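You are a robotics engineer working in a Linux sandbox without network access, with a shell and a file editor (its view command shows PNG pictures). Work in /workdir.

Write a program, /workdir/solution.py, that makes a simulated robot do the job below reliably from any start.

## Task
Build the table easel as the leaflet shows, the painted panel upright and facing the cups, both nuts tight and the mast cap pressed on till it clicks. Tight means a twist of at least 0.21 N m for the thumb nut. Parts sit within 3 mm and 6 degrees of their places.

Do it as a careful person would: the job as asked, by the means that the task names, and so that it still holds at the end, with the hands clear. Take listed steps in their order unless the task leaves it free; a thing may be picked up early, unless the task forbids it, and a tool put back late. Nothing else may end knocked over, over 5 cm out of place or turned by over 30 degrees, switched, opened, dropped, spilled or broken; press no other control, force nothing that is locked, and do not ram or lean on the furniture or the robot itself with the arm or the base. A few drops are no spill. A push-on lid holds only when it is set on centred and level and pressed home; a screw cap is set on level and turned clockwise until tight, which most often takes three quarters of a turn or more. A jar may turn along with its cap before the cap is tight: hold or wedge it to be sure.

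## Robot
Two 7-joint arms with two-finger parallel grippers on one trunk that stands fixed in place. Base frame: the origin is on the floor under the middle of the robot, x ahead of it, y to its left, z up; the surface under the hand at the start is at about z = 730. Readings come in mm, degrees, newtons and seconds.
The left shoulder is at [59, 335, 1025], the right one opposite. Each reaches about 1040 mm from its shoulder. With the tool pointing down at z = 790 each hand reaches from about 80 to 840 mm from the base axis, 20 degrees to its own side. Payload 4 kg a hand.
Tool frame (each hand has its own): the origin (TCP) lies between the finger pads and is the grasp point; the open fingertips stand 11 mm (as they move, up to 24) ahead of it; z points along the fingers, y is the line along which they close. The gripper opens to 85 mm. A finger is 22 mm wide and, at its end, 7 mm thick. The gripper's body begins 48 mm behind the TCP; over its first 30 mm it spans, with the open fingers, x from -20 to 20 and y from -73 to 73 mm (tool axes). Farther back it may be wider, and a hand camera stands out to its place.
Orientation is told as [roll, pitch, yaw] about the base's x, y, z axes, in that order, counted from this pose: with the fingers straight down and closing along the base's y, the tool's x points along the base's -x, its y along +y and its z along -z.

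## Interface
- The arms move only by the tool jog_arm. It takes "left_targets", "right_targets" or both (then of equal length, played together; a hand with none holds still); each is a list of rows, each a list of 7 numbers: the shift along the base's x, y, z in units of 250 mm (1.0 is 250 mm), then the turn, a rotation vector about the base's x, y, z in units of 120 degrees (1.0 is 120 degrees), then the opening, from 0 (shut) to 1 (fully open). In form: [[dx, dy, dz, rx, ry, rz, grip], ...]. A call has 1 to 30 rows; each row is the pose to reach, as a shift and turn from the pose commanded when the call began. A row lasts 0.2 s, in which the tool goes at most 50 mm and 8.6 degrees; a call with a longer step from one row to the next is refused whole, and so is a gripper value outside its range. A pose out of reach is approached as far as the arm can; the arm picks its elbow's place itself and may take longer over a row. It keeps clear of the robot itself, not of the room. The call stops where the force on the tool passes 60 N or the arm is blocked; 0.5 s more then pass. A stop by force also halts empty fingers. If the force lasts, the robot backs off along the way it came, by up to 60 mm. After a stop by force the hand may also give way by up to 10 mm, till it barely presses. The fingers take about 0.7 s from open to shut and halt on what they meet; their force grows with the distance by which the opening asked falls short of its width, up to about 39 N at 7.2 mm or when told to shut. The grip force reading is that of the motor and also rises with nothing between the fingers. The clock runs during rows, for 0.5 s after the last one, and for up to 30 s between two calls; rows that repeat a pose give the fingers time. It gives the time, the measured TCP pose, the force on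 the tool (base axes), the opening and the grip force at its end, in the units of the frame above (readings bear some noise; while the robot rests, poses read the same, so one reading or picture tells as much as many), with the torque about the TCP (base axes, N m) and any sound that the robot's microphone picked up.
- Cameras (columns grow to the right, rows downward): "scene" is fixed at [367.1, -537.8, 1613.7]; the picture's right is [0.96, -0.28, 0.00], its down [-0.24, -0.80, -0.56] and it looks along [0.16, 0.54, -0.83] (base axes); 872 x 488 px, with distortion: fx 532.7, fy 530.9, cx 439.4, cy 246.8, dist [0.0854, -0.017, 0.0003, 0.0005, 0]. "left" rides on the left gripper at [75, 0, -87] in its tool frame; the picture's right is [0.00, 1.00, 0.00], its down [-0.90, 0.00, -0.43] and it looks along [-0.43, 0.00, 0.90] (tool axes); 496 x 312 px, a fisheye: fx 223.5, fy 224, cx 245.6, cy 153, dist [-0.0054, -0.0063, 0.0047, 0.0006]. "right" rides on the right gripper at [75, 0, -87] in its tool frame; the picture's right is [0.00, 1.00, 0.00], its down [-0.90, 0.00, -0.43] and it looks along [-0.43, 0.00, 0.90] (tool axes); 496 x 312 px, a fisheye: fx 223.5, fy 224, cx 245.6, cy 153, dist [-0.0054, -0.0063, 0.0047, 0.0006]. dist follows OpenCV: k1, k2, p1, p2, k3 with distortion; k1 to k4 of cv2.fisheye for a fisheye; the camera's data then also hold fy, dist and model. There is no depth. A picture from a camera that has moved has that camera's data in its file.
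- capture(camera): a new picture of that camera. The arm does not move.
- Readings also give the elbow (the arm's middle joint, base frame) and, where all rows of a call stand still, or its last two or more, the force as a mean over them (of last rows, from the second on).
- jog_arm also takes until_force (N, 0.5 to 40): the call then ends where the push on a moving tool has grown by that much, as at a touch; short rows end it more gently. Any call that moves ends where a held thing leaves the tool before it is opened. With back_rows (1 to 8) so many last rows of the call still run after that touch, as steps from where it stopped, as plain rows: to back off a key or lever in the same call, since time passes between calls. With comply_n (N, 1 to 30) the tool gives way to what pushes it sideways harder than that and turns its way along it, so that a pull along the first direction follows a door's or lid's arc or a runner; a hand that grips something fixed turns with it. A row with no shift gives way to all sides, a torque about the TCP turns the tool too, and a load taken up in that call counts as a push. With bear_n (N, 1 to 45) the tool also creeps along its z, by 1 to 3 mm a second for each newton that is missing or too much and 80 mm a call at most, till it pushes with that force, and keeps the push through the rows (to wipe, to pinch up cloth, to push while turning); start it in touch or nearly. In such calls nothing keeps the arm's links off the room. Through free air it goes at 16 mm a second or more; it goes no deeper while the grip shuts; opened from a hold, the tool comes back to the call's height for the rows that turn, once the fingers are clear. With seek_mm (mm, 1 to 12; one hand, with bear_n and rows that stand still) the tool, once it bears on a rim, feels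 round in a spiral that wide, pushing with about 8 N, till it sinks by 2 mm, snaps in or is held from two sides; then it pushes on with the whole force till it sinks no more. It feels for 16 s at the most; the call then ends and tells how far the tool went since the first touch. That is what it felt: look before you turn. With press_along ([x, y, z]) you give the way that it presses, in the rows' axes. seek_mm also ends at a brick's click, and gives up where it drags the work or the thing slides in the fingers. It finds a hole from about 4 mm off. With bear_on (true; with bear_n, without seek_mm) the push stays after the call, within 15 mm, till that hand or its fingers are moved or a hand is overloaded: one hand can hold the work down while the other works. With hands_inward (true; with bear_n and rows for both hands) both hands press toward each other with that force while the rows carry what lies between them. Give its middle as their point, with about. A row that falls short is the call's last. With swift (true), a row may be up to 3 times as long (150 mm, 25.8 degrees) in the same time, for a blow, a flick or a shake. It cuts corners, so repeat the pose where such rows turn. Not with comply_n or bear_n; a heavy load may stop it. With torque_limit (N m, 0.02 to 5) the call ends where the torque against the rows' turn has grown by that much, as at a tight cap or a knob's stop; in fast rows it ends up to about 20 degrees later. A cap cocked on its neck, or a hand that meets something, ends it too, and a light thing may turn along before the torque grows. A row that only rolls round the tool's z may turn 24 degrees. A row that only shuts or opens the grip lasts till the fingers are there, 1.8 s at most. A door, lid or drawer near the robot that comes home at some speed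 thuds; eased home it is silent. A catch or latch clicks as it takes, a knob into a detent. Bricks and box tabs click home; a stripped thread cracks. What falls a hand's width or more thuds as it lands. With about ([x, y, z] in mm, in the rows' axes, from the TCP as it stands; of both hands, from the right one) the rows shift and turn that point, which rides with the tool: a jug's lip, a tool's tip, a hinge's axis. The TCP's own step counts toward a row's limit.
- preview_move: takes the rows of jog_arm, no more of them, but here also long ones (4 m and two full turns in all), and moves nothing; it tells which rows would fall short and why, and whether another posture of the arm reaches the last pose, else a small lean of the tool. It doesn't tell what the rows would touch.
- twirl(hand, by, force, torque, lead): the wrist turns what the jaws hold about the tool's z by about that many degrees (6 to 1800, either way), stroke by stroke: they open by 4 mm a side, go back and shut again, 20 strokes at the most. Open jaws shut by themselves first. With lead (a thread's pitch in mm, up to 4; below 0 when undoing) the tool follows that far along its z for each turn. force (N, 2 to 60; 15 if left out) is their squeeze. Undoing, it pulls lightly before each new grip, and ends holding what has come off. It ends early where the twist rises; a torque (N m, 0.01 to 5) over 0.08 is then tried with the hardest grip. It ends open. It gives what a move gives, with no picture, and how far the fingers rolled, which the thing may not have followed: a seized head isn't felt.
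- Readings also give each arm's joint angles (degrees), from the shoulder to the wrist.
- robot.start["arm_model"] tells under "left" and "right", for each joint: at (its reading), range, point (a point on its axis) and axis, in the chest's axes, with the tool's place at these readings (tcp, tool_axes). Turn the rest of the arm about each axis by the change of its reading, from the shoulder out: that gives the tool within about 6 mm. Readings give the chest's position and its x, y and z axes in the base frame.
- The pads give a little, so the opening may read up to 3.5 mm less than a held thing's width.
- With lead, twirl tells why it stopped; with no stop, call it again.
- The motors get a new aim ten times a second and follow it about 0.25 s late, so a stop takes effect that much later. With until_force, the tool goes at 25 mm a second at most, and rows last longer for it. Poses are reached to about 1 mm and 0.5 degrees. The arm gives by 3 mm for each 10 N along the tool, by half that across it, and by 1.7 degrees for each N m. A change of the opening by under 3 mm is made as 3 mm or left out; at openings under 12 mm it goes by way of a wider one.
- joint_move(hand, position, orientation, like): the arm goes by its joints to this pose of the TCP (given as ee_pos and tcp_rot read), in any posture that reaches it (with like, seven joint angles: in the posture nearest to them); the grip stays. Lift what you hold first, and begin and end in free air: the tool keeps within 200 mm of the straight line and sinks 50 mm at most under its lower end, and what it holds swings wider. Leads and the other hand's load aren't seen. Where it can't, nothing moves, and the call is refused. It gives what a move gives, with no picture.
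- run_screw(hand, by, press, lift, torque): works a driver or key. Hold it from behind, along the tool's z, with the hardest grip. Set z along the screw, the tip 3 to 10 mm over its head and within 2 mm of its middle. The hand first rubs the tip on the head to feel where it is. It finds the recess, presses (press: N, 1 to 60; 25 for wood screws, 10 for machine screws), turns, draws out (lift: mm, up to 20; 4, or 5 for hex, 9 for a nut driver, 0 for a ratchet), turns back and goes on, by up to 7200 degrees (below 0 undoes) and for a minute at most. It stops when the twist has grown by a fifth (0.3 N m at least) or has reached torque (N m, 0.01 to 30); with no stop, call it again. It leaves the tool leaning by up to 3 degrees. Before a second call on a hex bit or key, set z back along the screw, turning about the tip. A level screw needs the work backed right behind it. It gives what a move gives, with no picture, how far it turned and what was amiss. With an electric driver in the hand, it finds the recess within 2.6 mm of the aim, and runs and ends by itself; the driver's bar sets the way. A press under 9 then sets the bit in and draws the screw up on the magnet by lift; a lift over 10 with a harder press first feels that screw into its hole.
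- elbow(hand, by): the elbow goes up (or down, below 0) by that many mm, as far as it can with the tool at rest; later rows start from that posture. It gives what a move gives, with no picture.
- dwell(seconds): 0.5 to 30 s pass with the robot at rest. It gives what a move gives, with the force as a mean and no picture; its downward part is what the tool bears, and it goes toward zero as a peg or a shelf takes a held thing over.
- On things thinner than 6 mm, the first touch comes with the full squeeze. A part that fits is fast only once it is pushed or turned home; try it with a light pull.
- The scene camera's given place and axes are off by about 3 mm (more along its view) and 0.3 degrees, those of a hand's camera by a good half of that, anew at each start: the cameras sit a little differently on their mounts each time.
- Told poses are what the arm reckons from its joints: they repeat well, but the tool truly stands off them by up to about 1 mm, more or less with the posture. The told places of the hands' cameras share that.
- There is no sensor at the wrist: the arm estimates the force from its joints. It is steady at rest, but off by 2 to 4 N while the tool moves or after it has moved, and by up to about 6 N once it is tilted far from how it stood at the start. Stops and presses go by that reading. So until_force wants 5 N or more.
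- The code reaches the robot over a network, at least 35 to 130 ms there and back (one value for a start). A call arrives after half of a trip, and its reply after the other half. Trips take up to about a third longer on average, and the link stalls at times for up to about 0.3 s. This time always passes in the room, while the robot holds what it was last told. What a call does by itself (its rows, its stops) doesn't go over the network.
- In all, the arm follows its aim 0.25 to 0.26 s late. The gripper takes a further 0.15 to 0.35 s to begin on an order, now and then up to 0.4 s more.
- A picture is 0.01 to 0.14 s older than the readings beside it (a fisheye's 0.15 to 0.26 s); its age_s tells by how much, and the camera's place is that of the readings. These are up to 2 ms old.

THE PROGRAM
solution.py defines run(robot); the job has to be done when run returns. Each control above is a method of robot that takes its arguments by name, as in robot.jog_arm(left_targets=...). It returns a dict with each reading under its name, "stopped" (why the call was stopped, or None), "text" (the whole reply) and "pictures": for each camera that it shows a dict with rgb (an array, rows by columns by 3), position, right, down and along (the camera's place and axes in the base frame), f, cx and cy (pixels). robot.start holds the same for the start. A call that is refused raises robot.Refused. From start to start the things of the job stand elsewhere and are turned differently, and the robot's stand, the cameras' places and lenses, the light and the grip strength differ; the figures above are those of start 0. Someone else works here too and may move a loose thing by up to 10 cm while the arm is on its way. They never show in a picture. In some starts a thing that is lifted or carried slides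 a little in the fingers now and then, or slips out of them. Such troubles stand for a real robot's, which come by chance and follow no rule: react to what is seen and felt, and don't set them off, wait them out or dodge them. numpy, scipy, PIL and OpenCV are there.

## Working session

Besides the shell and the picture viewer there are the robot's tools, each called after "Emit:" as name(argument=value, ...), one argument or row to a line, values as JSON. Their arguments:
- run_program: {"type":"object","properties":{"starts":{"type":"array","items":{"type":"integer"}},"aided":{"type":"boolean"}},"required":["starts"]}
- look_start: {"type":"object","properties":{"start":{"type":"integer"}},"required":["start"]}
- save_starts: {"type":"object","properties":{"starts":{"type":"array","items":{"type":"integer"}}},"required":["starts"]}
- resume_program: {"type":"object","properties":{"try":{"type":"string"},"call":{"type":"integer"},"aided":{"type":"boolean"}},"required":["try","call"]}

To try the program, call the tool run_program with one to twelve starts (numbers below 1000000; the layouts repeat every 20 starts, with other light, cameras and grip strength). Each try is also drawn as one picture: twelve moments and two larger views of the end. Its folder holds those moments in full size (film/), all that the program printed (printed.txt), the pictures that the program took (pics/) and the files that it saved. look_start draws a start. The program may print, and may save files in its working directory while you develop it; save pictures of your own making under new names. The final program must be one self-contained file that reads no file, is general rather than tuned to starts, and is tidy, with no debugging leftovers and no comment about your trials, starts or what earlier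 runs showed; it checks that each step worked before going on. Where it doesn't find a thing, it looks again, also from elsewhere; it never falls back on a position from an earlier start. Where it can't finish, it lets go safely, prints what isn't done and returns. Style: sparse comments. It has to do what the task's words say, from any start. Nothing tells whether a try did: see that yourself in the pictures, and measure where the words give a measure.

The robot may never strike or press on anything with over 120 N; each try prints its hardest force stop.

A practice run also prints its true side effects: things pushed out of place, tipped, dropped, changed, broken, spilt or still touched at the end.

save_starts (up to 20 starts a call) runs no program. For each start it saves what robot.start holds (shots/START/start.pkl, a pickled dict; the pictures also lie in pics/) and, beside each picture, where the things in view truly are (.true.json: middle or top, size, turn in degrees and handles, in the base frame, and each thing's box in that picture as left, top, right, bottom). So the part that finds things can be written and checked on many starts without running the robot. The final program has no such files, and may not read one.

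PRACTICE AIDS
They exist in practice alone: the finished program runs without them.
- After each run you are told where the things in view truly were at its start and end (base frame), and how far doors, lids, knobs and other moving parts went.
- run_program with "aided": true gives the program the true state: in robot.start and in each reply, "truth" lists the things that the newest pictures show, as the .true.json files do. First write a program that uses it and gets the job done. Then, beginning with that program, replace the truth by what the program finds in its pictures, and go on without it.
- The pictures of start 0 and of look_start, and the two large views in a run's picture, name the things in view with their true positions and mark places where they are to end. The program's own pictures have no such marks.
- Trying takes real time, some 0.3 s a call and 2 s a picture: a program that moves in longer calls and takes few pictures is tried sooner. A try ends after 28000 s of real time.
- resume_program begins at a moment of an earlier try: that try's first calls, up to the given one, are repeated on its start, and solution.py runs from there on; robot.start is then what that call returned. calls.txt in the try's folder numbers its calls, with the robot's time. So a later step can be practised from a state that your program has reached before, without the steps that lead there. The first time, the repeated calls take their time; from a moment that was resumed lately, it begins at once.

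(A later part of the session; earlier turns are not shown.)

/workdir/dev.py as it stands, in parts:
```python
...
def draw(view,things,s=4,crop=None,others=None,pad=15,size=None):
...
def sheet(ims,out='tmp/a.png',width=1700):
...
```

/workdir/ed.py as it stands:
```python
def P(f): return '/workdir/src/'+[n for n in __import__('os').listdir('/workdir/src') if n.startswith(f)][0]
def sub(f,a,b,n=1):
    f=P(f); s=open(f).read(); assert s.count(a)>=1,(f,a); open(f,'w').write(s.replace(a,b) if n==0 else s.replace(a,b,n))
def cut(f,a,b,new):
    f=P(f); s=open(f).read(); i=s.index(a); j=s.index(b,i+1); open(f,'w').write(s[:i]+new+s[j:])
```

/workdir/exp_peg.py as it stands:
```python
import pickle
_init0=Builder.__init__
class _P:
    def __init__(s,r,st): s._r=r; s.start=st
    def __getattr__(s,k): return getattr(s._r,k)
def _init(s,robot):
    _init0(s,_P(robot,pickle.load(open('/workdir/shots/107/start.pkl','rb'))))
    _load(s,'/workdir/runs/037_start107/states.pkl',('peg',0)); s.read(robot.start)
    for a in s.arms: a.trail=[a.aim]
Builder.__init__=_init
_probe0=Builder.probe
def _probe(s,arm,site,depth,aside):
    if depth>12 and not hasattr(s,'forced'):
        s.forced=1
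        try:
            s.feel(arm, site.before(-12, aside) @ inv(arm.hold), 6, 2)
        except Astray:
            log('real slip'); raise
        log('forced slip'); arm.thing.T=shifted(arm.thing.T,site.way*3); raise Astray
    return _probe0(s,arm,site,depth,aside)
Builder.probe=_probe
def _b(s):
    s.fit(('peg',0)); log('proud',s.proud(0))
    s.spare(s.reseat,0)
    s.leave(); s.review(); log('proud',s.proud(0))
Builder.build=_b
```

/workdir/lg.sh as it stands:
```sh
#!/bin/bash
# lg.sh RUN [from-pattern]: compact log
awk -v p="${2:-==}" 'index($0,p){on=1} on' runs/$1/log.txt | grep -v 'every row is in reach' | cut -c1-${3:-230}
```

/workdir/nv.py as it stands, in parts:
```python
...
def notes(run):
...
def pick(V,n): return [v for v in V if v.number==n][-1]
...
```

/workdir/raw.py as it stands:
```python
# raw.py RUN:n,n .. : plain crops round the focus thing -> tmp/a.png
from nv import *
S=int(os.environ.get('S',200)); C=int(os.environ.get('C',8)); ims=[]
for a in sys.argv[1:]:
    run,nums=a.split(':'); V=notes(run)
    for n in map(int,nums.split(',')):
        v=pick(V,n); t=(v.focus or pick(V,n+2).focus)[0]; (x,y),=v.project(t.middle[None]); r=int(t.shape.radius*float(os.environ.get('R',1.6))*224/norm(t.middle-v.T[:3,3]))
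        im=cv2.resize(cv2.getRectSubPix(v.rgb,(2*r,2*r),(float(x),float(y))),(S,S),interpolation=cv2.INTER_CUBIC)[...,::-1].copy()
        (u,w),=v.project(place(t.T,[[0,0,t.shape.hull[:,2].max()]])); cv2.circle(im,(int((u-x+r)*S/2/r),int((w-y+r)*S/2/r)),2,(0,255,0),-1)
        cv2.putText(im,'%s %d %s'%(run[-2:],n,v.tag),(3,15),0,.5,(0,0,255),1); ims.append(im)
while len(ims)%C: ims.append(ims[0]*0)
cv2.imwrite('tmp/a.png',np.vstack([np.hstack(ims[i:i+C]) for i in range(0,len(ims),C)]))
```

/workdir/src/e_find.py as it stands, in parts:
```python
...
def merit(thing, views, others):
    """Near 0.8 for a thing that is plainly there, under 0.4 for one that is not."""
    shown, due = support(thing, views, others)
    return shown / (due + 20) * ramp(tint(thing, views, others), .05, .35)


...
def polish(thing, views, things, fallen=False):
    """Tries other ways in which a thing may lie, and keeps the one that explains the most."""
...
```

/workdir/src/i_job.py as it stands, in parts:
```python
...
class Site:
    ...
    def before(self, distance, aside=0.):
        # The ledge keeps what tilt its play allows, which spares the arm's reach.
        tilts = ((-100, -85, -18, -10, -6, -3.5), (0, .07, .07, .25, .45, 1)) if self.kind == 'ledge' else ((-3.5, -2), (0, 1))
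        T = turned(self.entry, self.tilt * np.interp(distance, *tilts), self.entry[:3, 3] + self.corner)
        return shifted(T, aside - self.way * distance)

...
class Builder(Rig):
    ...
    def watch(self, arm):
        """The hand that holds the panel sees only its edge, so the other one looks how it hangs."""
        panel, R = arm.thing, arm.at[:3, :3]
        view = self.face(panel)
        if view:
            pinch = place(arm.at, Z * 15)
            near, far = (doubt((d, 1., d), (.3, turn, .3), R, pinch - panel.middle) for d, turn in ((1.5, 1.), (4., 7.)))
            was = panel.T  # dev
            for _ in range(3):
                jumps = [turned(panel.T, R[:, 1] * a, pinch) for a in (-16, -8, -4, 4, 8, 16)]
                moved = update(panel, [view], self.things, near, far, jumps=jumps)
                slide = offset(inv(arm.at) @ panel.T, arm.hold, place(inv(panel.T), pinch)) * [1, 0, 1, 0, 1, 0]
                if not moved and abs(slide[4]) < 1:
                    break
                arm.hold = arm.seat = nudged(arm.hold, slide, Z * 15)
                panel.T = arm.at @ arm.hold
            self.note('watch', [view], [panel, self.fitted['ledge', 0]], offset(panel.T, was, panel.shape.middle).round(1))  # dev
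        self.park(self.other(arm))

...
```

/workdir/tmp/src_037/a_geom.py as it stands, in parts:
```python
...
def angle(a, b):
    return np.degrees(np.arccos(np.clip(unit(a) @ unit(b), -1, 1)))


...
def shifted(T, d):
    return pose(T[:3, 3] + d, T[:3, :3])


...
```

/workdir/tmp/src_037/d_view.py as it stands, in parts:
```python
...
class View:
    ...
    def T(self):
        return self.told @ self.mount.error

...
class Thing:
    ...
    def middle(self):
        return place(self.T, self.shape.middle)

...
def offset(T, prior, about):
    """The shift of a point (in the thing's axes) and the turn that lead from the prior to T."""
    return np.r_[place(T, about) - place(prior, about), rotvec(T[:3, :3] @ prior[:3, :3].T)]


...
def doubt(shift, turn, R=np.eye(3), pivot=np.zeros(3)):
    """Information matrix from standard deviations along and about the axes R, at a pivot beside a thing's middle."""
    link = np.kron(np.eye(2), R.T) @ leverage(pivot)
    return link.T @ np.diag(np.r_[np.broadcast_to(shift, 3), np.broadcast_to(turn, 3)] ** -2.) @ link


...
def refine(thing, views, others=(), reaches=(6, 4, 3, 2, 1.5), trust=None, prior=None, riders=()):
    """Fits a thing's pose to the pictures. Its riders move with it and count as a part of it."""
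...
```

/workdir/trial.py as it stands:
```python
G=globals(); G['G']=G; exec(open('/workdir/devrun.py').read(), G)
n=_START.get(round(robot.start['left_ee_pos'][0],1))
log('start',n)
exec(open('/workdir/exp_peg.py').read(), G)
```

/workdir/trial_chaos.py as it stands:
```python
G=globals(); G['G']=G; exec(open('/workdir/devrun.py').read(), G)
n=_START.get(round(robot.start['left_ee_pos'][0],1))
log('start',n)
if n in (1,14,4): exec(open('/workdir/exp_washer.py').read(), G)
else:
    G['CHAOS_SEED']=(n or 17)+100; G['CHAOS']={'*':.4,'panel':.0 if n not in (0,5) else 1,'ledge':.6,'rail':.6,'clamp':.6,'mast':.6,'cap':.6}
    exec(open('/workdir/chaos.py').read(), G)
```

```bash
cd /workdir && head -3 trial_chaos.py > trial.py; bash lg.sh 037_start104 "== ('panel', 0" 150 | awk "/== \('clamp'/{exit} 1" | sed 's/  */ /g' | head -70
```

```text
== ('panel', 0) t=977.5 cpu=87 mem=190
plan ('panel', 0) right w4 [ 0. -36. 138.] c14.7 (z[ 0.1 -0. -1. ] x[-0. -1. 0.] s502) (z[-0. -0. -1.] x[-0. -1. 0.] s560) [18 18]
 moved panel 72 130 268 0 [-1.7 -0. -0.1 0. -1.3 -0. ]
987 take #[100] panel m0.78 [-1.7 -0. -0.1 0. -1.3 -0. ]
 grip 4.0 4 [ 0.01 -0.1 0.49 0.01 0. 0.05] [ 0.01 -0.1 0.29]
1008 watch #[102] panel m0.69 ledge m0.70 [ 0.1 -1.1 -0.1 -0.3 -0.3 -0.3]
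1018 sight #[103] panel m0.74 ledge m0.66 hold [-0.6 -0.4 -0. 0.1 -0.3 -0.1] site [1.3 0.3 0. 0.1 0. 0. ]
1020 sight #[104] panel m0.72 ledge m0.62 hold [ 0.2 0.3 0. -0.1 0.1 -0. ] site [ 0.1 0.1 -0.1 0. -0. -0.2]
 miss [ 0.47 -0.23 1.23 0.23 -0.16 -0.06]
 caught -4.3 [ 1. -0.1 2.5]
 miss [-0.41 -0.16 1.51 -0.26 0.24 -0.06]
1041 watch #[105] panel m0.51 ledge m0.73 [-1.2 -1.3 -2.7 -0.3 -0.1 -0.2]
 slip? 0.62 0.65 [ 0.2 -2.7 -2.3 -4.3 -0.2 -0. ]
1051 sight #[106] panel m0.71 ledge m0.59 hold [ 0.7 -0.3 0.1 0.1 0.4 0. ] site [0.8 0.4 0. 0.1 0. 0. ]
 slip? 0.56 0.34 [ 1.4 -19.3 -8.6 -17.2 -1.3 -0.1]
1052 sight #[107] panel m0.48 ledge m0.61 hold [ 0.8 0.9 0.2 -0.4 0.3 -0.2] site [ 0.1 0.1 -0. 0. 0. -0.1]
 miss [ 0.49 0.21 1.27 0.17 -0.57 0.02]
 caught -4.5 [ 1.5 -1.4 2.3]
1073 watch #[108] panel m0.52 ledge m0.78 [-1.1 -1.5 -2.4 -0.2 -0.2 -0.3]
 slip? 0.55 0.30 [ 0.6 -3. -2.2 -4.3 -0.5 -0.4]
1083 sight #[109] panel m0.71 ledge m0.64 hold [-0.1 -0.9 0. 0.4 0. 0.2] site [ 1.4 0.9 0. 0.1 0. -0.2]
1084 sight #[110] panel m0.51 ledge m0.54 hold [ 0.5 -0.1 0.1 -0. 0.2 -0.3] site [-0.2 -1.3 -0.1 0. 0. 0. ]
 miss [ 0.36 0.93 1.73 0.04 -0.39 -0.11]
 home True left 4.7 off [-0.9 0.4 0. ] [1.6 0.2 1.3] [-0.08 0.28 -0.01]
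 home False left 4.3 off [ 0.8 1. -0. ] [0.6 0.2 8.7] [-0.23 0.26 -0.04]
1109 watch #[111] panel m0.56 ledge m0.74 [-1.2 -1.2 -2.5 0. -0.1 -0.5]
 slip? 0.53 0.39 [ 0.1 -3.5 -2.5 -4.6 -0.1 -0.3]
1119 sight #[112] panel m0.71 ledge m0.65 hold [-1.2 0.1 -0.3 0. -0.4 0.3] site [0.6 0.8 0. 0.1 0. 0.1]
 slip? 0.82 0.72 [-0.4 -4.3 -3.4 -5.3 0.2 0.2]
1121 sight #[113] panel m0.70 ledge m0.61 hold [ 0.5 0.2 0.1 -0.1 0.2 -0.1] site [ 0.2 0. -0. 0. -0. -0.2]
 miss [ 0.73 0.7 1.26 0. 0.05 -0.06]
 home True left 4.1 off [-0.6 1.1 -0. ] [ 0.2 -0.5 2.2] [-0.03 0.07 -0.1 ]
 home False left 3.7 off [ 0.5 1.4 -0. ] [ 0. -0.7 9.2] [-0.17 0.13 -0.05]
1144 watch #[114] panel m0.54 ledge m0.75 [-0.9 -1.5 -2.2 -0.3 -0.3 -0.3]
 slip? 0.80 0.73 [ 0.4 -2.9 -2.2 -4.2 -0.2 -0.2]
1154 sight #[115] panel m0.73 ledge m0.59 hold [ 0.3 -0.5 0.1 0.1 0.1 0.1] site [ 0.6 0.5 0. 0. 0. -0.1]
 slip? 0.80 0.68 [-0.8 -4.4 -2.7 -5.1 0.7 0.3]
1155 sight #[116] panel m0.67 ledge m0.50 hold [-0.6 0.5 -0.2 -0.2 -0.2 -0.1] site [ 0.1 -0.4 -0.1 0.1 0. -0.1]
 miss [ 0.68 0.17 1.29 0.14 -0.12 -0.01]
 caught -4.1 [ 1. -0.4 3.2]
 miss [ 1.25 1.06 1.22 -0.26 -0.02 0.09]
1176 watch #[117] panel m0.55 ledge m0.73 [-1.9 -2.4 -2.1 -0.3 -0.1 -0.2]
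 slip? 0.78 0.71 [ 0.4 -2.5 -2.1 -3.9 -0.3 -0.2]
1186 sight #[118] panel m0.70 ledge m0.57 hold [-0.4 -0.3 -0.1 0.1 -0.1 0. ] site [ 2. 1. 0.1 -0. 0. 0.3]
 slip? 0.81 0.70 [-0.3 -3.4 -2.8 -4.6 0.2 0.1]
1188 sight #[119] panel m0.65 ledge m0.58 hold [ 0.8 0.3 0.2 -0.1 0.3 -0.1] site [-0.2 0.8 -0.1 0. -0. -0.1]
 home True left 4.1 off [-0.2 -0.9 0. ] [0.4 0.9 1.7] [-0.15 0.12 0.06]
 home False left 3.9 off [ 1.7 -0.5 -0. ] [0.4 0.2 8.8] [-0.24 0.21 0.05]
 miss [ 1.17 0.63 -0.05 0.18 -0.07 0.14]
1211 watch #[120] panel m0.56 ledge m0.78 [-1.3 -1.8 -2. -0.2 -0.1 -0.3]
 slip? 0.79 0.72 [ 0.4 -2.8 -2.2 -4.1 -0.2 -0.2]
 moved ledge 85 116 309 1 [ 1.1 -1.3 0. -0.1 0.2 -0.1]
1221 sight #[121] panel m0.72 ledge m0.47 hold [-0.6 -0.4 -0.2 0.1 -0.2 0.1] site [ 1.6 -0.2 0. -0.1 0.2 0. ]
 miss [ 1.45 0.02 0.17 -0.01 -0.16 0.19]
1223 sight #[122] panel m0.57 ledge m0.52 hold [ 1.8 0.2 0.5 -0.1 0.7 0. ] site [-0.5 -0.3 -0.1 0. 0. 0. ]
 caught -3.8 [ 2.1 -0.7 2.7]
1243 watch #[123] panel m0.57 ledge m0.71 [-0.9 -1. -2.2 -0. -0.2 -0.2]
 slip? 0.65 0.58 [ 0.2 -2.8 -2.1 -4. -0.2 -0.1]
1253 sight #[124] panel m0.70 ledge m0.51 hold [-1.9 -0.1 -0.5 0.1 -0.7 -0. ] site [ 0.9 0.1 0. -0. 0. 0.2]
 slip? 0.80 0.68 [-0.4 -3.8 -2.3 -4.7 0.3 0.2]
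1255 sight #[125] panel m0.65 ledge m0.47 hold [-0.2 0.1 -0. -0.1 -0.1 0. ] site [-0. -0.9 -0.1 0. 0. -0.1]
 home False left 3.9 off [-0.4 -0. 0. ] [0.5 0.9 7.5] [-0.04 0.14 -0.04]
 home False left 3.7 off [ 0.1 -0. -0. ] [0.6 0.7 7.5] [-0.04 0.2 -0.06]
1278 watch #[126] panel m0.55 ledge m0.71 [-1.3 -1.7 -1.5 0. -0.1 -0.2]
 slip? 0.81 0.73 [ 0.1 -2.1 -2. -3.8 -0.2 0. ]
1288 sight #[127] panel m0.70 ledge m0.53 hold [ 0.1 0. 0.1 0. 0.1 -0.1] site [ 0.9 1. 0. -0. 0. -0.1]
1289 sight #[128] panel m0.61 ledge m0.46 hold [-0.4 0. -0.1 -0. -0.2 0.1] site [-0.1 -0.5 -0.1 0. 0. -0.1]
 caught -3.9 [0.6 0.6 2.2]
1310 watch #[129] panel m0.51 ledge m0.75 [-1.3 -1.1 -2.1 0.2 -0.1 -0.2]
 slip? 0.75 0.69 [ 0.2 -1.9 -1.8 -3.6 -0.1 -0. ]
```

```bash
cd /workdir && for d in runs/028_* runs/030_* runs/037_*; do grep -h " watch " $d/log.txt | head -3 | sed "s/^/${d##*start} /; s/watch #\[[0-9]*\] panel//; s/ledge//; s/  */ /g"; done; bash lg.sh 037_start104 "== ('panel', 0" 150 | awk "/== \('clamp'/{exit} 1" | sed 's/  */ /g' | tail -8; tail -22 tmp/all10.txt | cut -c1-150
```

```text
80 880 m0.74 m0.79 [ 1.2 0.5 1.1 -0.3 -0.4 -0.4]
81 811 m0.74 m0.78 [ 0.2 -1.8 0.3 -0.6 -0.4 -0.2]
82 1117 m0.75 m0.72 [ 0.6 -0. 0.6 -0.1 -0.2 0.3]
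83 870 m0.74 m0.72 [ 0.8 -1.6 -1.1 0.4 -0.3 0.3]
84 922 m0.71 m0.75 [ 0.4 -0.2 -0.6 -0.4 -0.1 -0.2]
85 835 m0.67 m0.78 [ 0.6 -4.8 -5.3 -4.5 -0.4 -0.2]
86 914 m0.76 m0.77 [-0.3 -2. 0.4 -0.5 -0.2 -0.3]
87 930 m0.76 m0.77 [ 0.7 -1.4 -2.6 -2.5 -0.3 -0.3]
87 962 m0.77 m0.81 [ 1. 0.1 -1.9 -1.6 -0.3 -0.4]
87 996 m0.79 m0.79 [ 0.6 -0.1 -2.5 -1.6 -0.3 -0.2]
88 881 m0.66 m0.76 [ 0.1 -2. -1.5 -1.6 0. -0.3]
89 892 m0.74 m0.77 [ 0.7 0. 0.8 -0.1 -0.2 -0.4]
90 948 m0.77 m0.73 [ 0.7 -0.3 -0.1 0.4 -0.3 0.4]
91 893 m0.71 m0.75 [ 0.5 0.4 0. 0.2 -0.1 -0.2]
100 870 m0.77 m0.74 [ 0.8 0.3 0.1 -0.1 -0.4 -0.3]
101 795 m0.69 m0.71 [ 0.6 -0.8 0.5 -0.5 -0.1 -0.2]
102 1002 m0.75 m0.74 [ 0.3 0.4 0.1 0.3 -0.1 0.2]
103 984 m0.70 m0.72 [ 0.7 -0.8 0.4 0.1 -0.2 0.3]
92 955 m0.72 m0.73 [-0.7 -1.3 0.3 0.1 0. -0.3]
93 832 m0.79 m0.75 [ 1.2 1.7 0.5 -0.4 -0.3 -0.3]
94 980 m0.75 m0.82 [ 0.7 -1.2 -3.2 -3.5 -0.3 -0.3]
95 800 m0.75 m0.79 [ 0.6 -0.5 -0.4 -0.7 -0.3 -0.2]
96 1080 m0.80 m0.76 [ 0.2 -1.2 0.1 -0.3 -0.2 -0.3]
97 831 m0.76 m0.78 [ 0.5 -1. 0.1 -0.2 -0.2 -0.4]
98 899 m0.71 m0.76 [ 1. -0.4 0. -0.6 -0.3 -0.3]
99 909 m0.78 m0.71 [ 0.4 0.2 -1.2 0.5 -0.3 0.3]
104 1008 m0.69 m0.70 [ 0.1 -1.1 -0.1 -0.3 -0.3 -0.3]
104 1041 m0.51 m0.73 [-1.2 -1.3 -2.7 -0.3 -0.1 -0.2]
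104 1073 m0.52 m0.78 [-1.1 -1.5 -2.4 -0.2 -0.2 -0.3]
105 844 m0.73 m0.72 [-0.3 -1.2 -0.4 -0.3 0. -0.4]
106 811 m0.71 m0.72 [ 0.7 0.1 -0.6 -0.3 -0.2 -0.1]
108 901 m0.66 m0.75 [ 0.1 -0.9 0.3 -0.1 -0.2 -0.1]
109 1265 m0.78 m0.79 [ 0.5 -0.8 0. -0.4 -0.2 -0.4]
110 1036 m0.78 m0.67 [ 0.7 -0. 0.5 0.2 -0.2 0.3]
111 884 m0.65 m0.76 [ 1.2 -0.3 1.3 -0.3 -0.2 -0.1]
112 868 m0.74 m0.77 [ 0.3 -1.2 0.8 -0.4 -0.1 -0.3]
113 854 m0.78 m0.79 [ 0.9 0.8 0.5 -0.4 -0.2 -0.3]
114 826 m0.78 m0.80 [ 0.6 0.3 -0.8 -0.2 -0.3 -0.4]
115 843 m0.74 m0.75 [ 0.7 -2. -2.4 -2.6 -0.4 -0.1]
 slip? 0.71 0.56 [ 0.4 -2.4 -1.7 -3.8 -0.4 -0.2]
1494 sight #[145] panel m0.71 ledge m0.58 hold [ 0.1 -0.4 0. 0.2 0.1 0.1] site [2. 1.5 0.1 0. 0. 0.5]
 slip? 0.60 0.47 [-0.9 -3.5 -0.3 -4. 0.8 0.4]
1496 sight #[146] panel m0.55 ledge m0.52 hold [ 0.1 0.8 0. -0.4 0. -0.2] site [-0.5 -0.5 -0.1 0. 0. 0. ]
 home False left 3.6 off [-1.2 -1.1 0. ] [0.3 0.7 8.3] [-0.23 0.05 -0.11]
 home False left 3.5 off [-1. -1.1 0. ] [0.3 0. 8.6] [-0.21 0.06 -0.1 ]
 moved panel -5 140 227 8 [-3.6 -2.7 -0. 0.4 -2.5 0.5]
1508 done #[147] panel m0.85 [-3.8 -2.5 -0. 0.4 -2.5 0.4]
```

```bash
cd /workdir && cat > t60.py <<'E'
from nv import *
V=notes('037_start104'); ims=[]
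for n in (102,105,108,111):
    v=pick(V,n); p=v.focus[0]; others=[t for t in v.things if t is not p]
    was=[T for k,T in v.before['things'] if k=='panel'][0]
    best=[]
    for dz in (-6,-3,0,3):
      for dy in (-6,0,6):
        f=Thing('panel',shifted(was,np.array([0,dy,dz]))); refine(f,[v],others,(6,4,3,2,1.5),doubt((1.,8.,8.),(8.,.5,.5)))
        best.append((round(merit(f,[v],others),2),tuple(offset(f.T,was,f.shape.middle).round(1).tolist())))
    print(n,merit(p,[v],others).round(2),sorted(set(best))[-3:])
    f=Thing('panel',p.T); refine(f,[v],others,(6,4,3,2,1.5),doubt(8.,5.)); print('   free',merit(f,[v],others).round(2),offset(f.T,was,f.shape.middle).round(1))
    if n<106: ims.append(draw(v,v.focus,crop=[p],others=v.things,pad=25,size=600).copy())
sheet(ims)
E
python t60.py; cat tmp/all10.txt | cut -c1-120 | head -30
```

```text
102 0.69 [(0.74, (1.1, -3.0, -1.1, -0.3, -0.3, -0.3)), (0.74, (1.1, -2.9, -1.1, -0.3, -0.4, -0.3)), (0.74, (1.2, -3.1, -1.2, -0.3, -0.3, -0.4))]
   free 0.74 [ 1.4 -3.5 -1.4 -0.3 -0.4 -0.5]
105 0.51 [(0.7, (1.0, -5.1, -5.0, -0.6, -0.4, -0.4)), (0.7, (1.1, -5.2, -5.1, -0.8, -0.5, -0.4)), (0.7, (1.1, -5.1, -5.0, -0.8, -0.5, -0.4))]
   free 0.7 [ 1.2 -5.4 -5.1 -0.8 -0.5 -0.5]
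108 0.52 [(0.68, (1.3, -5.4, -4.9, -0.7, -0.6, -0.6)), (0.68, (1.3, -5.4, -4.9, -0.7, -0.6, -0.5)), (0.69, (1.2, -5.3, -4.8, -0.7, -0.6, -0.5))]
   free 0.68 [ 1.5 -5.8 -5.1 -0.8 -0.6 -0.7]
111 0.56 [(0.69, (1.1, -5.2, -4.8, -0.1, -0.2, -0.7)), (0.69, (1.1, -5.1, -4.8, -0.1, -0.2, -0.7)), (0.7, (0.8, -4.7, -4.4, 0.2, -0.1, -0.7))]
   free 0.69 [ 1.3 -5.7 -5.  -0.  -0.1 -1. ]
```

View /workdir/tmp/a.png

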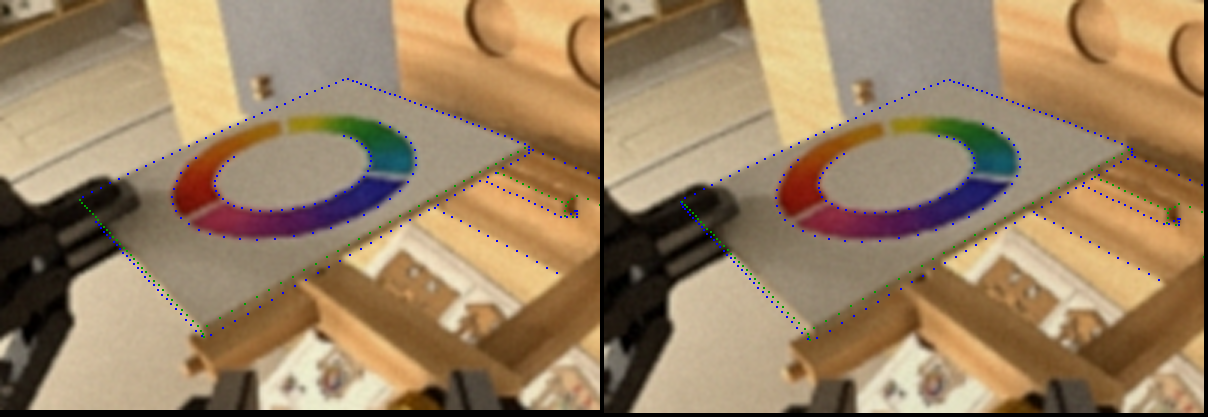

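```bash
cd /workdir && python - <<'E'
from ed import *
sub('i',"if not moved and abs(slide[4]) < 1:","if not moved and abs(slide[4]) < 1 and abs(R[2] @ slide[:3]) < 1.8:")
E
bash lg.sh 037_start110 "== ('cap', 0" 130 | awk "/== \('cup'/{exit} 1" | sed 's/  */ /g' > tmp/l.txt; wc -l tmp/l.txt; head -26 tmp/l.txt; echo ...; grep -n "misfit\|plan\|take\|grip\|stage\|inspect\|home\|done\|push\|press\|recover" tmp/l.txt | cut -c1-130 | tail -24
```

```text
255 tmp/l.txt
== ('cap', 0) t=1112.2 cpu=173 mem=196
1119 gone #[127] cap m0.17
cap (0.51, 0.89, 581, 610, 740, 89, True)
1124 recover #[128, 129] cap m0.34
1129 inspect #[130, 131] cap m0.43
plan ('cap', 0) left w21 [0. 0. 7.] c14.4 (z[ 0.1 -0.3 -1. ] x[-0.1 -1. 0.3] s618) (z[ 0.3 -0.9 -0.3] x[-0.1 0.3 -1. ] s393) [3
1134 take #[132] cap m0.54 [ 0.1 -0.8 0. 0. -0. 0.3]
 grip 21.6 21 [ 0.18 -0.01 -0.07 0.06 0.12 0.09] [ 0.38 -0.11 0.03]
 slip? 0.11 0.24 [ 0.1 -0.4 -5.5 -12.7 -3.4 -0.1]
 moved cap -14 10 203 0 [ 0.1 -0.4 -5.5 -12.7 -3.4 -0.1]
1147 sight #[134] cap m0.37 mast m0.59 hold [ 4.3 -0. 4.2 0. -13.2 -0. ] site [-0.1 0.1 -0.2 -0.3 0.7 -0. ]
 slip? 0.56 0.26 [-0.2 0.4 -3.6 14.4 3.9 -0.1]
 shown base 438 940
1149 sight #[135] cap m0.28 mast m0.61 hold [ 0.2 -0. 0.1 -0. -0.1 0. ] site [ 0.1 -0.4 0.2 0.2 0.2 0.3]
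 caught 1.2 [-1.4 -0.2 4.8]
 caught 1.2 [-1. -0.8 5.9]
 slip? 0.63 0.31 [-0.1 0.4 -3.4 15.2 4.3 -0.1]
1159 sight #[136] cap m0.28 mast m0.63 hold [-0. -0. -0. -0. 0. 0.] site [ 1.7 0.5 0. -0. 1.1 0.1]
 caught 0.9 [-2. 0.3 2.1]
 caught 0.9 [-1.3 -1. 5.7]
 caught 0.9 [-2.5 -0.4 0.6]
 slip? 0.72 0.37 [ 0.1 -0.6 -3.1 16.2 4.5 -0.4]
 shown base 510 1054
1172 sight #[137] cap m0.26 mast m0.55 hold [ 0.1 -0. 0. -0. 0. 0. ] site [ 0.5 -0. 0.1 -0. 0.3 0.3]
 caught 1.0 [-0.1 -0.1 0.8]
 caught -1.2 [-1.2 -0.2 -1.6]
...
71:plan ('cap', 0) left w21 [0. 0. 7.] c22.9 (z[ 0. -0.3 -0.9] x[-0.1 0.9 -0.3] s409) (z[ 0.2 -0.3 -0.9] x[-0.7 0.6 -0.4] s478) [3
72:1344 take #[151] cap m0.57 [-0.3 1.3 -0.2 -0.4 0.1 0. ]
73: grip 22.0 21 [-0.32 0.17 0.48 -0.26 0.06 0. ] [-0.32 0.17 0.38]
123:misfit
125:1475 stage #[162] cap m0.44
126:1485 inspect #[163] cap m0.70
129:plan ('cap', 0) left w21 [0. 0. 7.] c20.2 (z[ 0. -0.5 -0.9] x[ 0.1 -0.9 0.5] s413) (z[-0.4 -0.4 -0.9] x[-0.6 -0.6 0.5] s631) [
130:1507 take #[166] cap m0.74 [-0.2 0.6 -0. -0. -0. 0. ]
131: grip 22.0 21 [ 0.19 -0.17 0.3 -0.29 0.06 0.04] [ 0.09 -0.27 0.3 ]
181:misfit
183:1639 stage #[177] cap m0.62
184:1647 inspect #[178] cap m0.73
186:plan ('cap', 0) left w21 [0. 0. 7.] c19.0 (z[ 0.1 -0.1 -1. ] x[-0.1 1. -0.1] s382) (z[ 0.2 -0.2 -1. ] x[-0.7 0.7 -0.3] s496) [
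187:1667 take #[181] cap m0.52 [-0.4 0.7 -0.1 -0.2 0.5 0.1]
188: grip 21.6 21 [-0.14 0.29 -0.16 0.04 0.19 0.19] [-0.24 0.29 -0.26]
222:misfit
226:1774 recover #[189, 190] cap m0.51
227:1787 inspect #[191, 192] cap m0.63
228:plan ('cap', 0) left w21 [0. 0. 7.] c20.6 (z[-0.1 -0.6 -0.8] x[-0.3 -0.7 0.6] s544) (z[ 0.2 0.8 -0.6] x[-0.1 -0.6 -0.8] s599) 
229:1792 take #[193] cap m0.69 [-0.3 -0.5 0. 0. -0. -0. ]
230: grip 21.6 21 [-0.26 0.17 0.27 -0.26 0.1 0.33] [-0.26 0.07 0.17]
245: home False left 1.2 off [-0. -0.9 0. ] [-3.3 2.5 5.7] [-0.42 -0.32 -0.35]
247: pushed -0.16675934090205144 [-3.5 1.8 2.4]
249:1836 done #[199] cap m0.76 [0.4 0.2 0.1 0. 0. 0. ]
```

```bash
cd /workdir && S=150 C=8 R=2.2 python raw.py 037_start110:127,128,129,130,131,132,134,135,149,150,151,153,154,162,163,166,168,169,177,178,181,183,184,191,192,193,195,196,197,199 2>&1 | tail -3; sed -n '64,82p;131,140p;188,196p;230,246p' tmp/l.txt | cut -c1-125; grep -n "'cap'" src/c_parts.py src/g_plan.py
```

```text
plan ('cap', 0) left w21 [0. 0. 7.] c15.2 (z[ 0.1 -0.5 -0.9] x[-0.8 -0.6 0.2] s588) (z[ 0.2 -0.7 -0.7] x[-0.2 0.7 -0.7] s453)
1278 not there #[143] cap m0.00
cap (0.46, 0.35, 464, 285, 752, 89, False) (0.49, 0.4, 463, 287, 758, 87, False) (0.48, 0.37, 464, 285, 755, 25, False)
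cap (0.57, 0.54, 461, 288, 757, 4, False) (0.61, 0.57, 461, 287, 752, 90, True) (0.4, 0.38, 479, 290, 755, 88, False)
1318 recover #[144, 145, 146, 147] cap m0.39
1335 inspect #[148, 149] cap m0.70
1339 inspect #[148, 149, 150] cap m0.29
plan ('cap', 0) left w21 [0. 0. 7.] c22.9 (z[ 0. -0.3 -0.9] x[-0.1 0.9 -0.3] s409) (z[ 0.2 -0.3 -0.9] x[-0.7 0.6 -0.4] s478) 
1344 take #[151] cap m0.57 [-0.3 1.3 -0.2 -0.4 0.1 0. ]
 grip 22.0 21 [-0.32 0.17 0.48 -0.26 0.06 0. ] [-0.32 0.17 0.38]
1353 sight #[153] cap m0.51 mast m0.55 hold [ 0.9 -0. 0.7 -0. -0.1 0. ] site [-0.1 0.9 -0.2 -0.2 -0.5 -0.2]
1355 sight #[154] cap m0.54 mast m0.36 hold [-0. -0. -0. 0. 0. -0.] site [ 0.4 -0.3 0.1 -0.1 0.3 -0. ]
 miss [ 0.34 0.13 3.98 -0.12 -0.08 -0.28]
 caught -6.4 [-2.6 1.1 1.7]
 miss [ 0.71 -0.38 3.26 0.29 -0.06 0.33]
 caught -6.0 [-2.2 0.2 2.6]
1367 sight #[155] cap m0.54 mast m0.38 hold [-0.1 -0. -0.1 0. 0. -0. ] site [-1.5 -0.1 -0.1 0.2 -0.9 0. ]
 miss [ 1.16 0.1 3.23 -0.45 -0.1 -0.17]
 caught -6.3 [-0.8 2. 1.9]
 grip 22.0 21 [ 0.19 -0.17 0.3 -0.29 0.06 0.04] [ 0.09 -0.27 0.3 ]
1517 sight #[168] cap m0.58 mast m0.35 hold [ 0.2 -0.1 0.2 -0. -0. -0. ] site [ 0.2 0.3 0. -0.3 -0.2 -0.2]
1519 sight #[169] cap m0.66 mast m0.35 hold [-0.1 -0. -0.1 -0. 0. -0. ] site [-0.3 -0.3 0. 0.1 -0.3 0. ]
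 miss [ 0.81 -0.22 4.75 -0.04 -0.01 -0.08]
 caught -7.4 [-0.1 0.5 -0.8]
 miss [ 0.05 -0.1 4.14 -0.34 -0.32 0.18]
 caught -7.2 [-1. 0.7 0.3]
1531 sight #[170] cap m0.71 mast m0.46 hold [-0.1 -0. -0.1 -0. 0. -0. ] site [-0.7 -0.5 0. 0.2 -0.2 0.2]
 miss [ 0.23 -0.16 4.2 0.46 0.75 -0.1 ]
 caught -7.2 [-0.9 1.5 -0.6]
 grip 21.6 21 [-0.14 0.29 -0.16 0.04 0.19 0.19] [-0.24 0.29 -0.26]
1677 sight #[183] cap m0.42 mast m0.61 hold [ 0.9 -0.1 0.7 -0. -0.1 0. ] site [ 0.5 -0.2 0.1 -0.2 0.8 0.3]
1680 sight #[184] cap m0.38 mast m0.57 hold [-0.1 -0. -0.1 0. 0. -0. ] site [ 0.2 0.3 -0. 0.1 0.1 -0. ]
 miss [ 0.58 -0.3 4.78 -0.18 -0.43 0.04]
 caught -8.1 [ 0. -0.7 0.5]
 miss [ 0.3 -0.44 4.98 -0.04 0.41 -0.09]
 caught -7.8 [-1.6 3.2 0.3]
 slip? 0.07 0.52 [ 1.4 -1.3 -0.7 -3.8 -3.8 -0.1]
 moved cap 17 30 88 0 [ 0.9 -0.9 -1.6 -3.8 -3.9 -0.1]
 grip 21.6 21 [-0.26 0.17 0.27 -0.26 0.1 0.33] [-0.26 0.07 0.17]
 shown base 556 1171
1802 sight #[195] cap m0.62 mast m0.16 hold [-0.3 -0. -0.2 0. -0. -0. ] site [ 0.8 -0.9 0.2 0.5 -0.7 -0.5]
 moved mast -69 -65 649 26 [-0.8 0.3 0.1 -0.7 -4.1 0.2]
1804 sight #[196] cap m0.59 mast m0.22 hold [ 0. 0. 0. -0. 0. -0.] site [-0.1 -0.3 -0.1 -0.5 -1.9 0.1]
 caught 0.2 [-4.9 2.1 7.1]
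 caught 0.2 [-2.4 2. 7.8]
 moved mast -41 32 295 22 [-0.3 -2.4 -0.3 0.4 -0.4 -1.1]
1814 sight #[197] cap m0.59 mast m0.29 hold [-0. -0. -0. 0. -0. 0.] site [ 3.2 -3.7 -0.2 1.2 3.7 -1.3]
 caught -0.5 [-4.1 2.6 2.5]
 caught -0.4 [-3.2 1.2 0.2]
 miss [ 0.52 0.14 -0.47 0.48 -0.56 0.02]
 caught -0.0 [-3. 1.8 2. ]
1827 sight #[198] cap m0.61 mast m0.56 hold [-0.1 0. -0. -0. 0.1 0. ] site [ 0.8 3. 0.3 -0.8 0.7 0.7]
 miss [ 0.78 0.44 0.19 0.71 -0.65 -0.04]
 home False left 1.2 off [-0. -0.9 0. ] [-3.3 2.5 5.7] [-0.42 -0.32 -0.35]
 heard snap
src/c_parts.py:30:    'cap': Shape('brown', [rod(10.4, 0, 11.3)], [rod(4.2, 0, 8)], dome=(11.3, 10.6), step=2., rough=.4),
src/c_parts.py:61:    'cap': (rolled(LEVEL, Y, (0, 35, 100)), rolled(LEVEL, Y, (180,)), 360),
src/c_parts.py:70:ROUND = ('peg', 'washer', 'nut', 'cap', 'cup')
src/c_parts.py:71:KIT = {'panel': 1, 'ledge': 1, 'upright': 2, 'rail': 1, 'mast': 1, 'clamp': 1, 'peg': 3, 'cap': 1, 'nut': 2, 'washer': 2, 'cup': 2}
src/g_plan.py:14:    'cap': ([(X, 21)], [(0, 0, 7), (0, 0, 10)], (1, 3, 5)),
src/g_plan.py:199:    if kind in ('nut', 'cap'):
```

View /workdir/tmp/a.png

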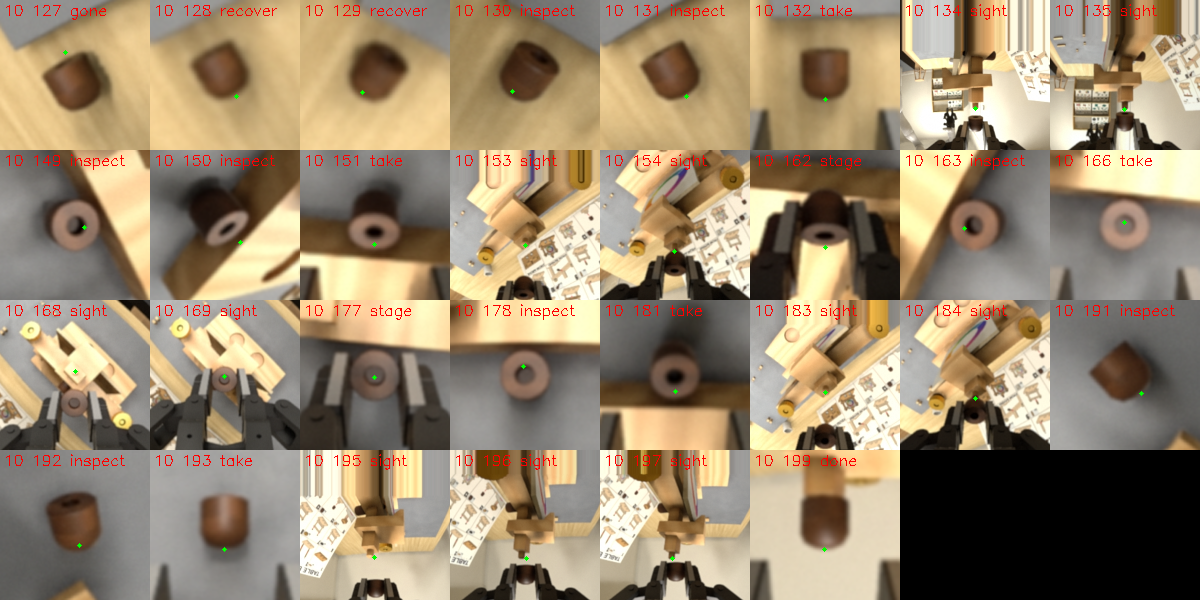

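```bash
cd /workdir && cat tmp/all10.txt | cut -c1-100 | head -24; sed -n '56,64p' tmp/l.txt; cat > t60.py <<'E'
from nv import *
import glob
V=notes('037_start110'); ims=[]
for ns in ((148,149),(148,149,150),(163,),(178,),(191,192),(130,131)):
    vs=[pick(V,n) for n in ns]; t=vs[-1].focus[0]; things=vs[-1].things
    polish(t,vs,things,True); print(ns,round(angle(t.T[:3,2],Z)),t.middle.round(),merit(t,vs,[x for x in things if x is not t]).round(2))
fs=sorted(glob.glob('runs/037_start110/pics/*.png'),key=lambda f:int(os.path.basename(f).split('_')[0]))
fs=[f for f in fs if not os.path.basename(f).startswith('000')]
for n in (133,134,135,136):
    im=cv2.imread(fs[n]); ims.append(cv2.resize(im[130:230,196:296],(400,400),interpolation=cv2.INTER_CUBIC))
row=[draw(pick(V,n),pick(V,n).focus[:1],crop=pick(V,n).focus[:1],others=pick(V,n).things,pad=25,size=400).copy() for n in (134,135)]
cv2.imwrite('tmp/a.png',np.hstack(ims)); 
E
python t60.py
```

```text
 slip? 0.78 0.36 [-0.3 0.7 -3.8 -3.3 -0.9 0.1]
 shown base 505 1031
1243 sight #[142] cap m0.24 mast m0.63 hold [ 0. -0. -0. -0. 0. 0.] site [ 0.2 -1. 0.2 0.3 0.2 0.1]
misfit
 unwound left [-58. 26. -55. 74. 21. 90. 126.] [-43. 20. -29. 75. 9. 88. 136.] 2.0s (0.5744562646538544, 0.099999999992
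blocked
 unwound left [-44. 20. -29. 75. 9. 88. 136.] [-44. 20. -29. 75. 9. 88. 136.] 6.1s (0.509901951359361, 0.0999999999929
 heard thud
plan ('cap', 0) left w21 [0. 0. 7.] c15.2 (z[ 0.1 -0.5 -0.9] x[-0.8 -0.6 0.2] s588) (z[ 0.2 -0.7 -0.7] x[-0.2 0.7 -0.7] s453) [3
(148, 149) 2 [462. 289. 761.] 0.73
(148, 149, 150) 3 [462. 289. 762.] 0.61
(163,) 2 [461. 289. 762.] 0.71
(178,) 28 [461. 289. 763.] 0.67
(191, 192) 90 [444. 477. 752.] 0.6
(130, 131) 90 [581. 612. 740.] 0.59
```

View /workdir/tmp/a.png

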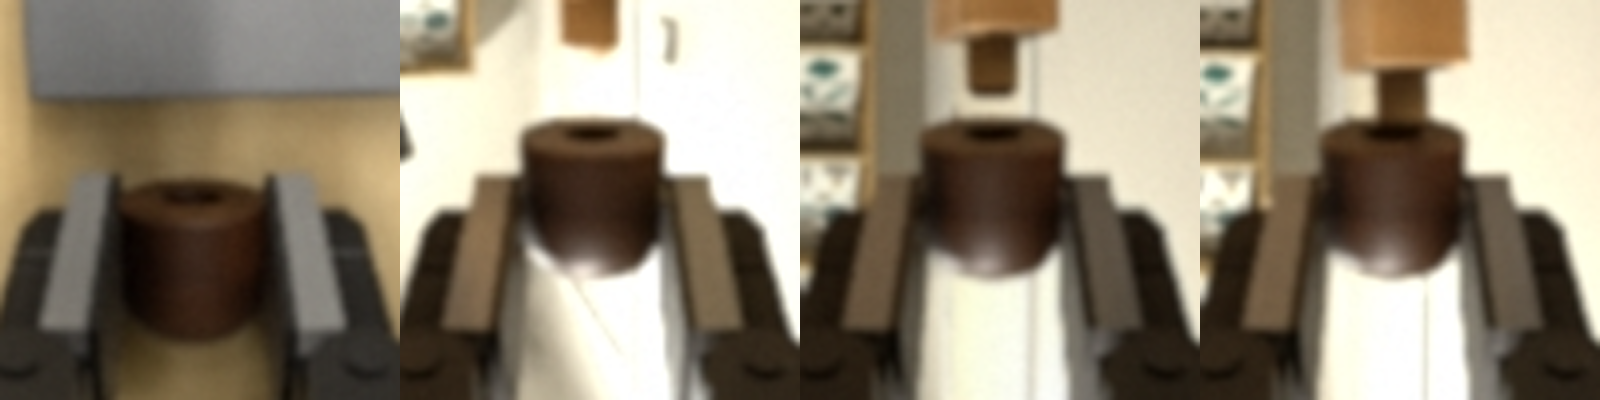

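```bash
cd /workdir && ps aux | grep t10 | head -3; cat tmp/o1.txt tmp/o2.txt | cut -c1-130 | head -24; sed -n 1,125p src/g_plan.py
```

```text
agent     8807  0.0  0.0   4320  2620 ?        S    11:16   0:00 grep t10
0 1 34 s [(611, 55, 767, 0)] L [(768, 105, 731, 30)] cap [0] blk [(583, 428, 742, 0)] ['cup 4.0 tilt 0/0']
1 1 37 s [(611, 55, 767, 0)] L [(747, 4, 731, 30)] cap [4] blk [(571, 426, 742, 0)] []
10 1 35 s [(611, 55, 767, 0)] L [(765, 59, 731, 29)] cap [89] blk [(571, 426, 742, 0)] ['cup 2.2 tilt 86/90', 'cup 1.6 tilt 27/22'
11 1 38 s [(611, 55, 767, 0)] L [(750, 43, 731, 30)] cap [0] blk [(572, 427, 742, 0)] []


# ---------------------------------------------------------------- grips and plans

# For each kind: the closing axes with the widths across them, the spots to grip, and how far the tips go past a spot.
HOLDS = {
    'upright': ([(Y, 20), (X, 20)], [(0, 0, 80), (0, 0, 105), (0, 0, 128)], (0, 4, 8)),
    'mast': ([(Y, 22), (X, 14)], [(0, 0, 32), (0, 0, 42)], (-3, -1, 2, 5)),
    'peg': ([(X, 15.2)], [(0, 0, -9), (0, 0, -12)], (2.5, 4, 6)),
    'ledge': ([(X, 50)], [(-7, y, 10) for y in (0, -11, 11, -23, 23)], (-2, 1, 7)),
    'rail': ([(X, 26), (Z, 22)], [(0, y, 11) for y in (0, -25, 25, -45, 45)], (2, 8)),
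    'washer': ([(X, 22)], [(0, 0, 2)], (1.5, 3.5, 5)),
    'nut': ([(X, 26.7)], [(0, 0, 8.5), (0, 0, 11)], (1, 3, 6)),
    'cap': ([(X, 21)], [(0, 0, 7), (0, 0, 10)], (1, 3, 5)),
    'cup': ([(X, 38)], [(0, 0, 18), (0, 0, 25)], (4, 8)),
    'panel': ([(X, 4)], [(0, y, z) for y in (-46, -36, 36, 46) for z in (138, 120)], (8,)),
    'clamp': ([(Y, 40), (X, 52)], [(-12, 0, 6), (-18, 0, 6)], (-1, 2, 5)),
}
PAD = grid((-9.5, 10), (-36, -1), 1.5, 0.).reshape(-1, 3)[:, [0, 2, 1]]


class Grip:
    def __init__(self, shape, width, spot, depth, R, inside):
        self.width, self.spot = width, np.array(spot, float)
        self.T = pose(self.spot + R[:, 2] * (depth - tip(width)), R)
        pads = [place(self.T, PAD + Z * tip(width) + Y * s * (width / 2 - .15)) for s in SIDES]
        contact, balls = pads[0][inside(pads[0]) & inside(pads[1])], hand_balls(width + 3)
        self.cost = np.inf
        if len(contact) >= 5 and (shape.bulk.distance(place(self.T, balls[:, :3])) > balls[:, 3:]).all():
            firm = norm(contact - contact.mean(0)).mean()
            self.cost = 40 / firm + norm(cross(contact.mean(0) - shape.middle, R[:, 1])) / 8


def approaches(kind, axis, step):
    """The tool's axes all around a closing axis."""
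    return [rot(axis * a) @ swing(Y, axis) @ rot(Z * flip) for flip in (180, 0)[kind in ROUND:] for a in np.arange(0, 360, step)]


@functools.lru_cache(None)
def grips(kind):
    shape, step = SHAPES[kind], {'rail': 15, 'clamp': 15, 'panel': 15, 'ledge': 3.75}.get(kind, 7.5)
    found = [Grip(shape, width, spot, depth, R, shape.holds)
             for (axis, width), spot, depth in itertools.product(*HOLDS[kind]) for R in approaches(kind, axis, step)]
    return [grip for grip in found if grip.cost < 40]


def pinches(thing, slack=.8):
    """Poorer grips across a part or any block of it, also off the pads' middle, as low as the ground or a step in it allows."""
    shape, up, found = thing.shape, thing.T[2, :3], []
    blocks = np.r_[np.stack([shape.solids.T[:, :3, 3], shape.solids.half], 1), [[shape.middle, np.ptp(shape.hull, axis=0) / 2]]]
    axes = (unit(cross(up + X * 1e-4, Z)), Z) if thing.kind in ROUND else (X, Y, Z)
    for (centre, half), axis in itertools.product(blocks[np.unique(blocks.round(), True, axis=0)[1]], axes):
        along, width, slope = np.eye(3)[np.argmax(half * (axis < .99))], 2 * norm(half * axis), abs(axis @ up)
        spots = centre + np.outer(ticks(half @ along, 30), along) if width < 70 and slope < .6 else []
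        for spot, aside, R in itertools.product(spots, (-8, -4, 0, 4, 8), approaches(thing.kind, axis, 7.5 if thing.kind in ROUND else 15)):
            spot, sink = spot + R[:, 0] * aside, -R[:, 2] @ up
            height = spot @ up - (shape.hull @ up).min() - 10.5 * abs(R[:, 0] @ up) - (width / 2 + 7) * slope - .3
            for depth in {min((height - step) / sink, 6) for step in (0, 4, 8, 12, 26)} if sink > .2 else ():
                if depth > -12:
                    found.append(Grip(shape, width, spot, depth, R, lambda p: shape.bulk.distance(p).min(1) < slack))
                    found[-1].cost += abs(aside) / 2 + 70 * abs(R[:, 0] @ up) * (thing.kind == 'washer')
    return [grip for grip in found if grip.cost < 40]


def twins(kind):
    """The turns that leave a part as it was."""
    if kind in ROUND:
        turns = [rot(Z * a) for a in range(0, 360, 15)]
    else:
        turns = [rot(Z * a) for a in ((0, 180) if kind in ('upright', 'mast', 'rail') else (0,))]
    return np.array([pose(R=R) for R in turns])


def strain(arm, tools):
    """How ill the tool poses suit the arm."""
    lean = np.degrees(np.arccos(np.clip(-tools[..., 2, 2], -1, 1)))
    stretch, outward = arm.stretch(tools), unit((tools[..., :3, 3] - arm.shoulder) * [1, 1, 0])
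    cost = (lean / 22) ** 2 + 14 * ramp(stretch, 650, REACH) ** 3 + 1.5 * np.sum(tools[..., :3, 0] * outward, -1)
    cost += 8 * ramp(-np.sum(tools[..., :3, 2] * outward, -1), .4, .9) + 3 * ramp(-tools[..., 1, 3] * arm.side, -100, 250)
    return np.where((stretch < REACH) & (stretch > 270) & (lean < 100) & (tools[..., 1, 3] * arm.side > -260), cost, np.inf)


def gape(room, grip, tool, extras=(14, 9)):
    """An opening with which the empty hand can come to this pose or leave it, or None."""
    if room.admits(hand_balls(grip.width), [tool], .6):
        for extra in extras:
            width = min(85, max(grip.width + extra, 12))
            if room.admits(hand_balls(width), [backed(tool, d) for d in (0, 7, 15, 25, 40, STANDOFF)], [.6, 1, 1.5, 2, 3, 4]):
                return width


class Plan:
    """Which hand takes a thing how, and how it turns it on the way. Poses are the part's unless they are named tool."""

    def __init__(self, arm, grip, taken, given, gapes):
        self.arm, self.grip, self.taken, self.given, self.gapes = arm, grip, taken, given, gapes


def righted(T, share=1.):
    """A leaning panel's pose, turned toward the upright in its slot."""
    return turned(T, rotvec(swing(T[:3, 2], Z)) * share, place(T, Z * 10))


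def freed(thing, tool):
    """Where the hand starts to lift a thing. A leaning panel would jam in its feet."""
    return righted(thing.T) @ inv(thing.T) @ tool if thing.kind == 'panel' else tool


def lifted(arm, thing, tool):
    return arm.within_reach(shifted(freed(thing, tool), Z * (45 if thing.kind == 'panel' else 30)), REACH)


def withdrawn(arm, tool):
    return arm.within_reach(backed(tool), REACH, 262)


def plan(arms, room, thing, track, tries=40, options=None):
    """A way to take a thing and to bring it along a track of poses, or None."""
    options, same = options or grips(thing.kind), twins(thing.kind)
    tools = same[None] @ np.array([g.T for g in options])[:, None]
    takes, gives, track = thing.T @ tools, track[-1] @ tools, np.array(track)
    start = track[0] @ tools
    ranked = []
    for n, arm in enumerate(arms):
        take = strain(arm, takes) + np.array([g.cost for g in options])[:, None]
```

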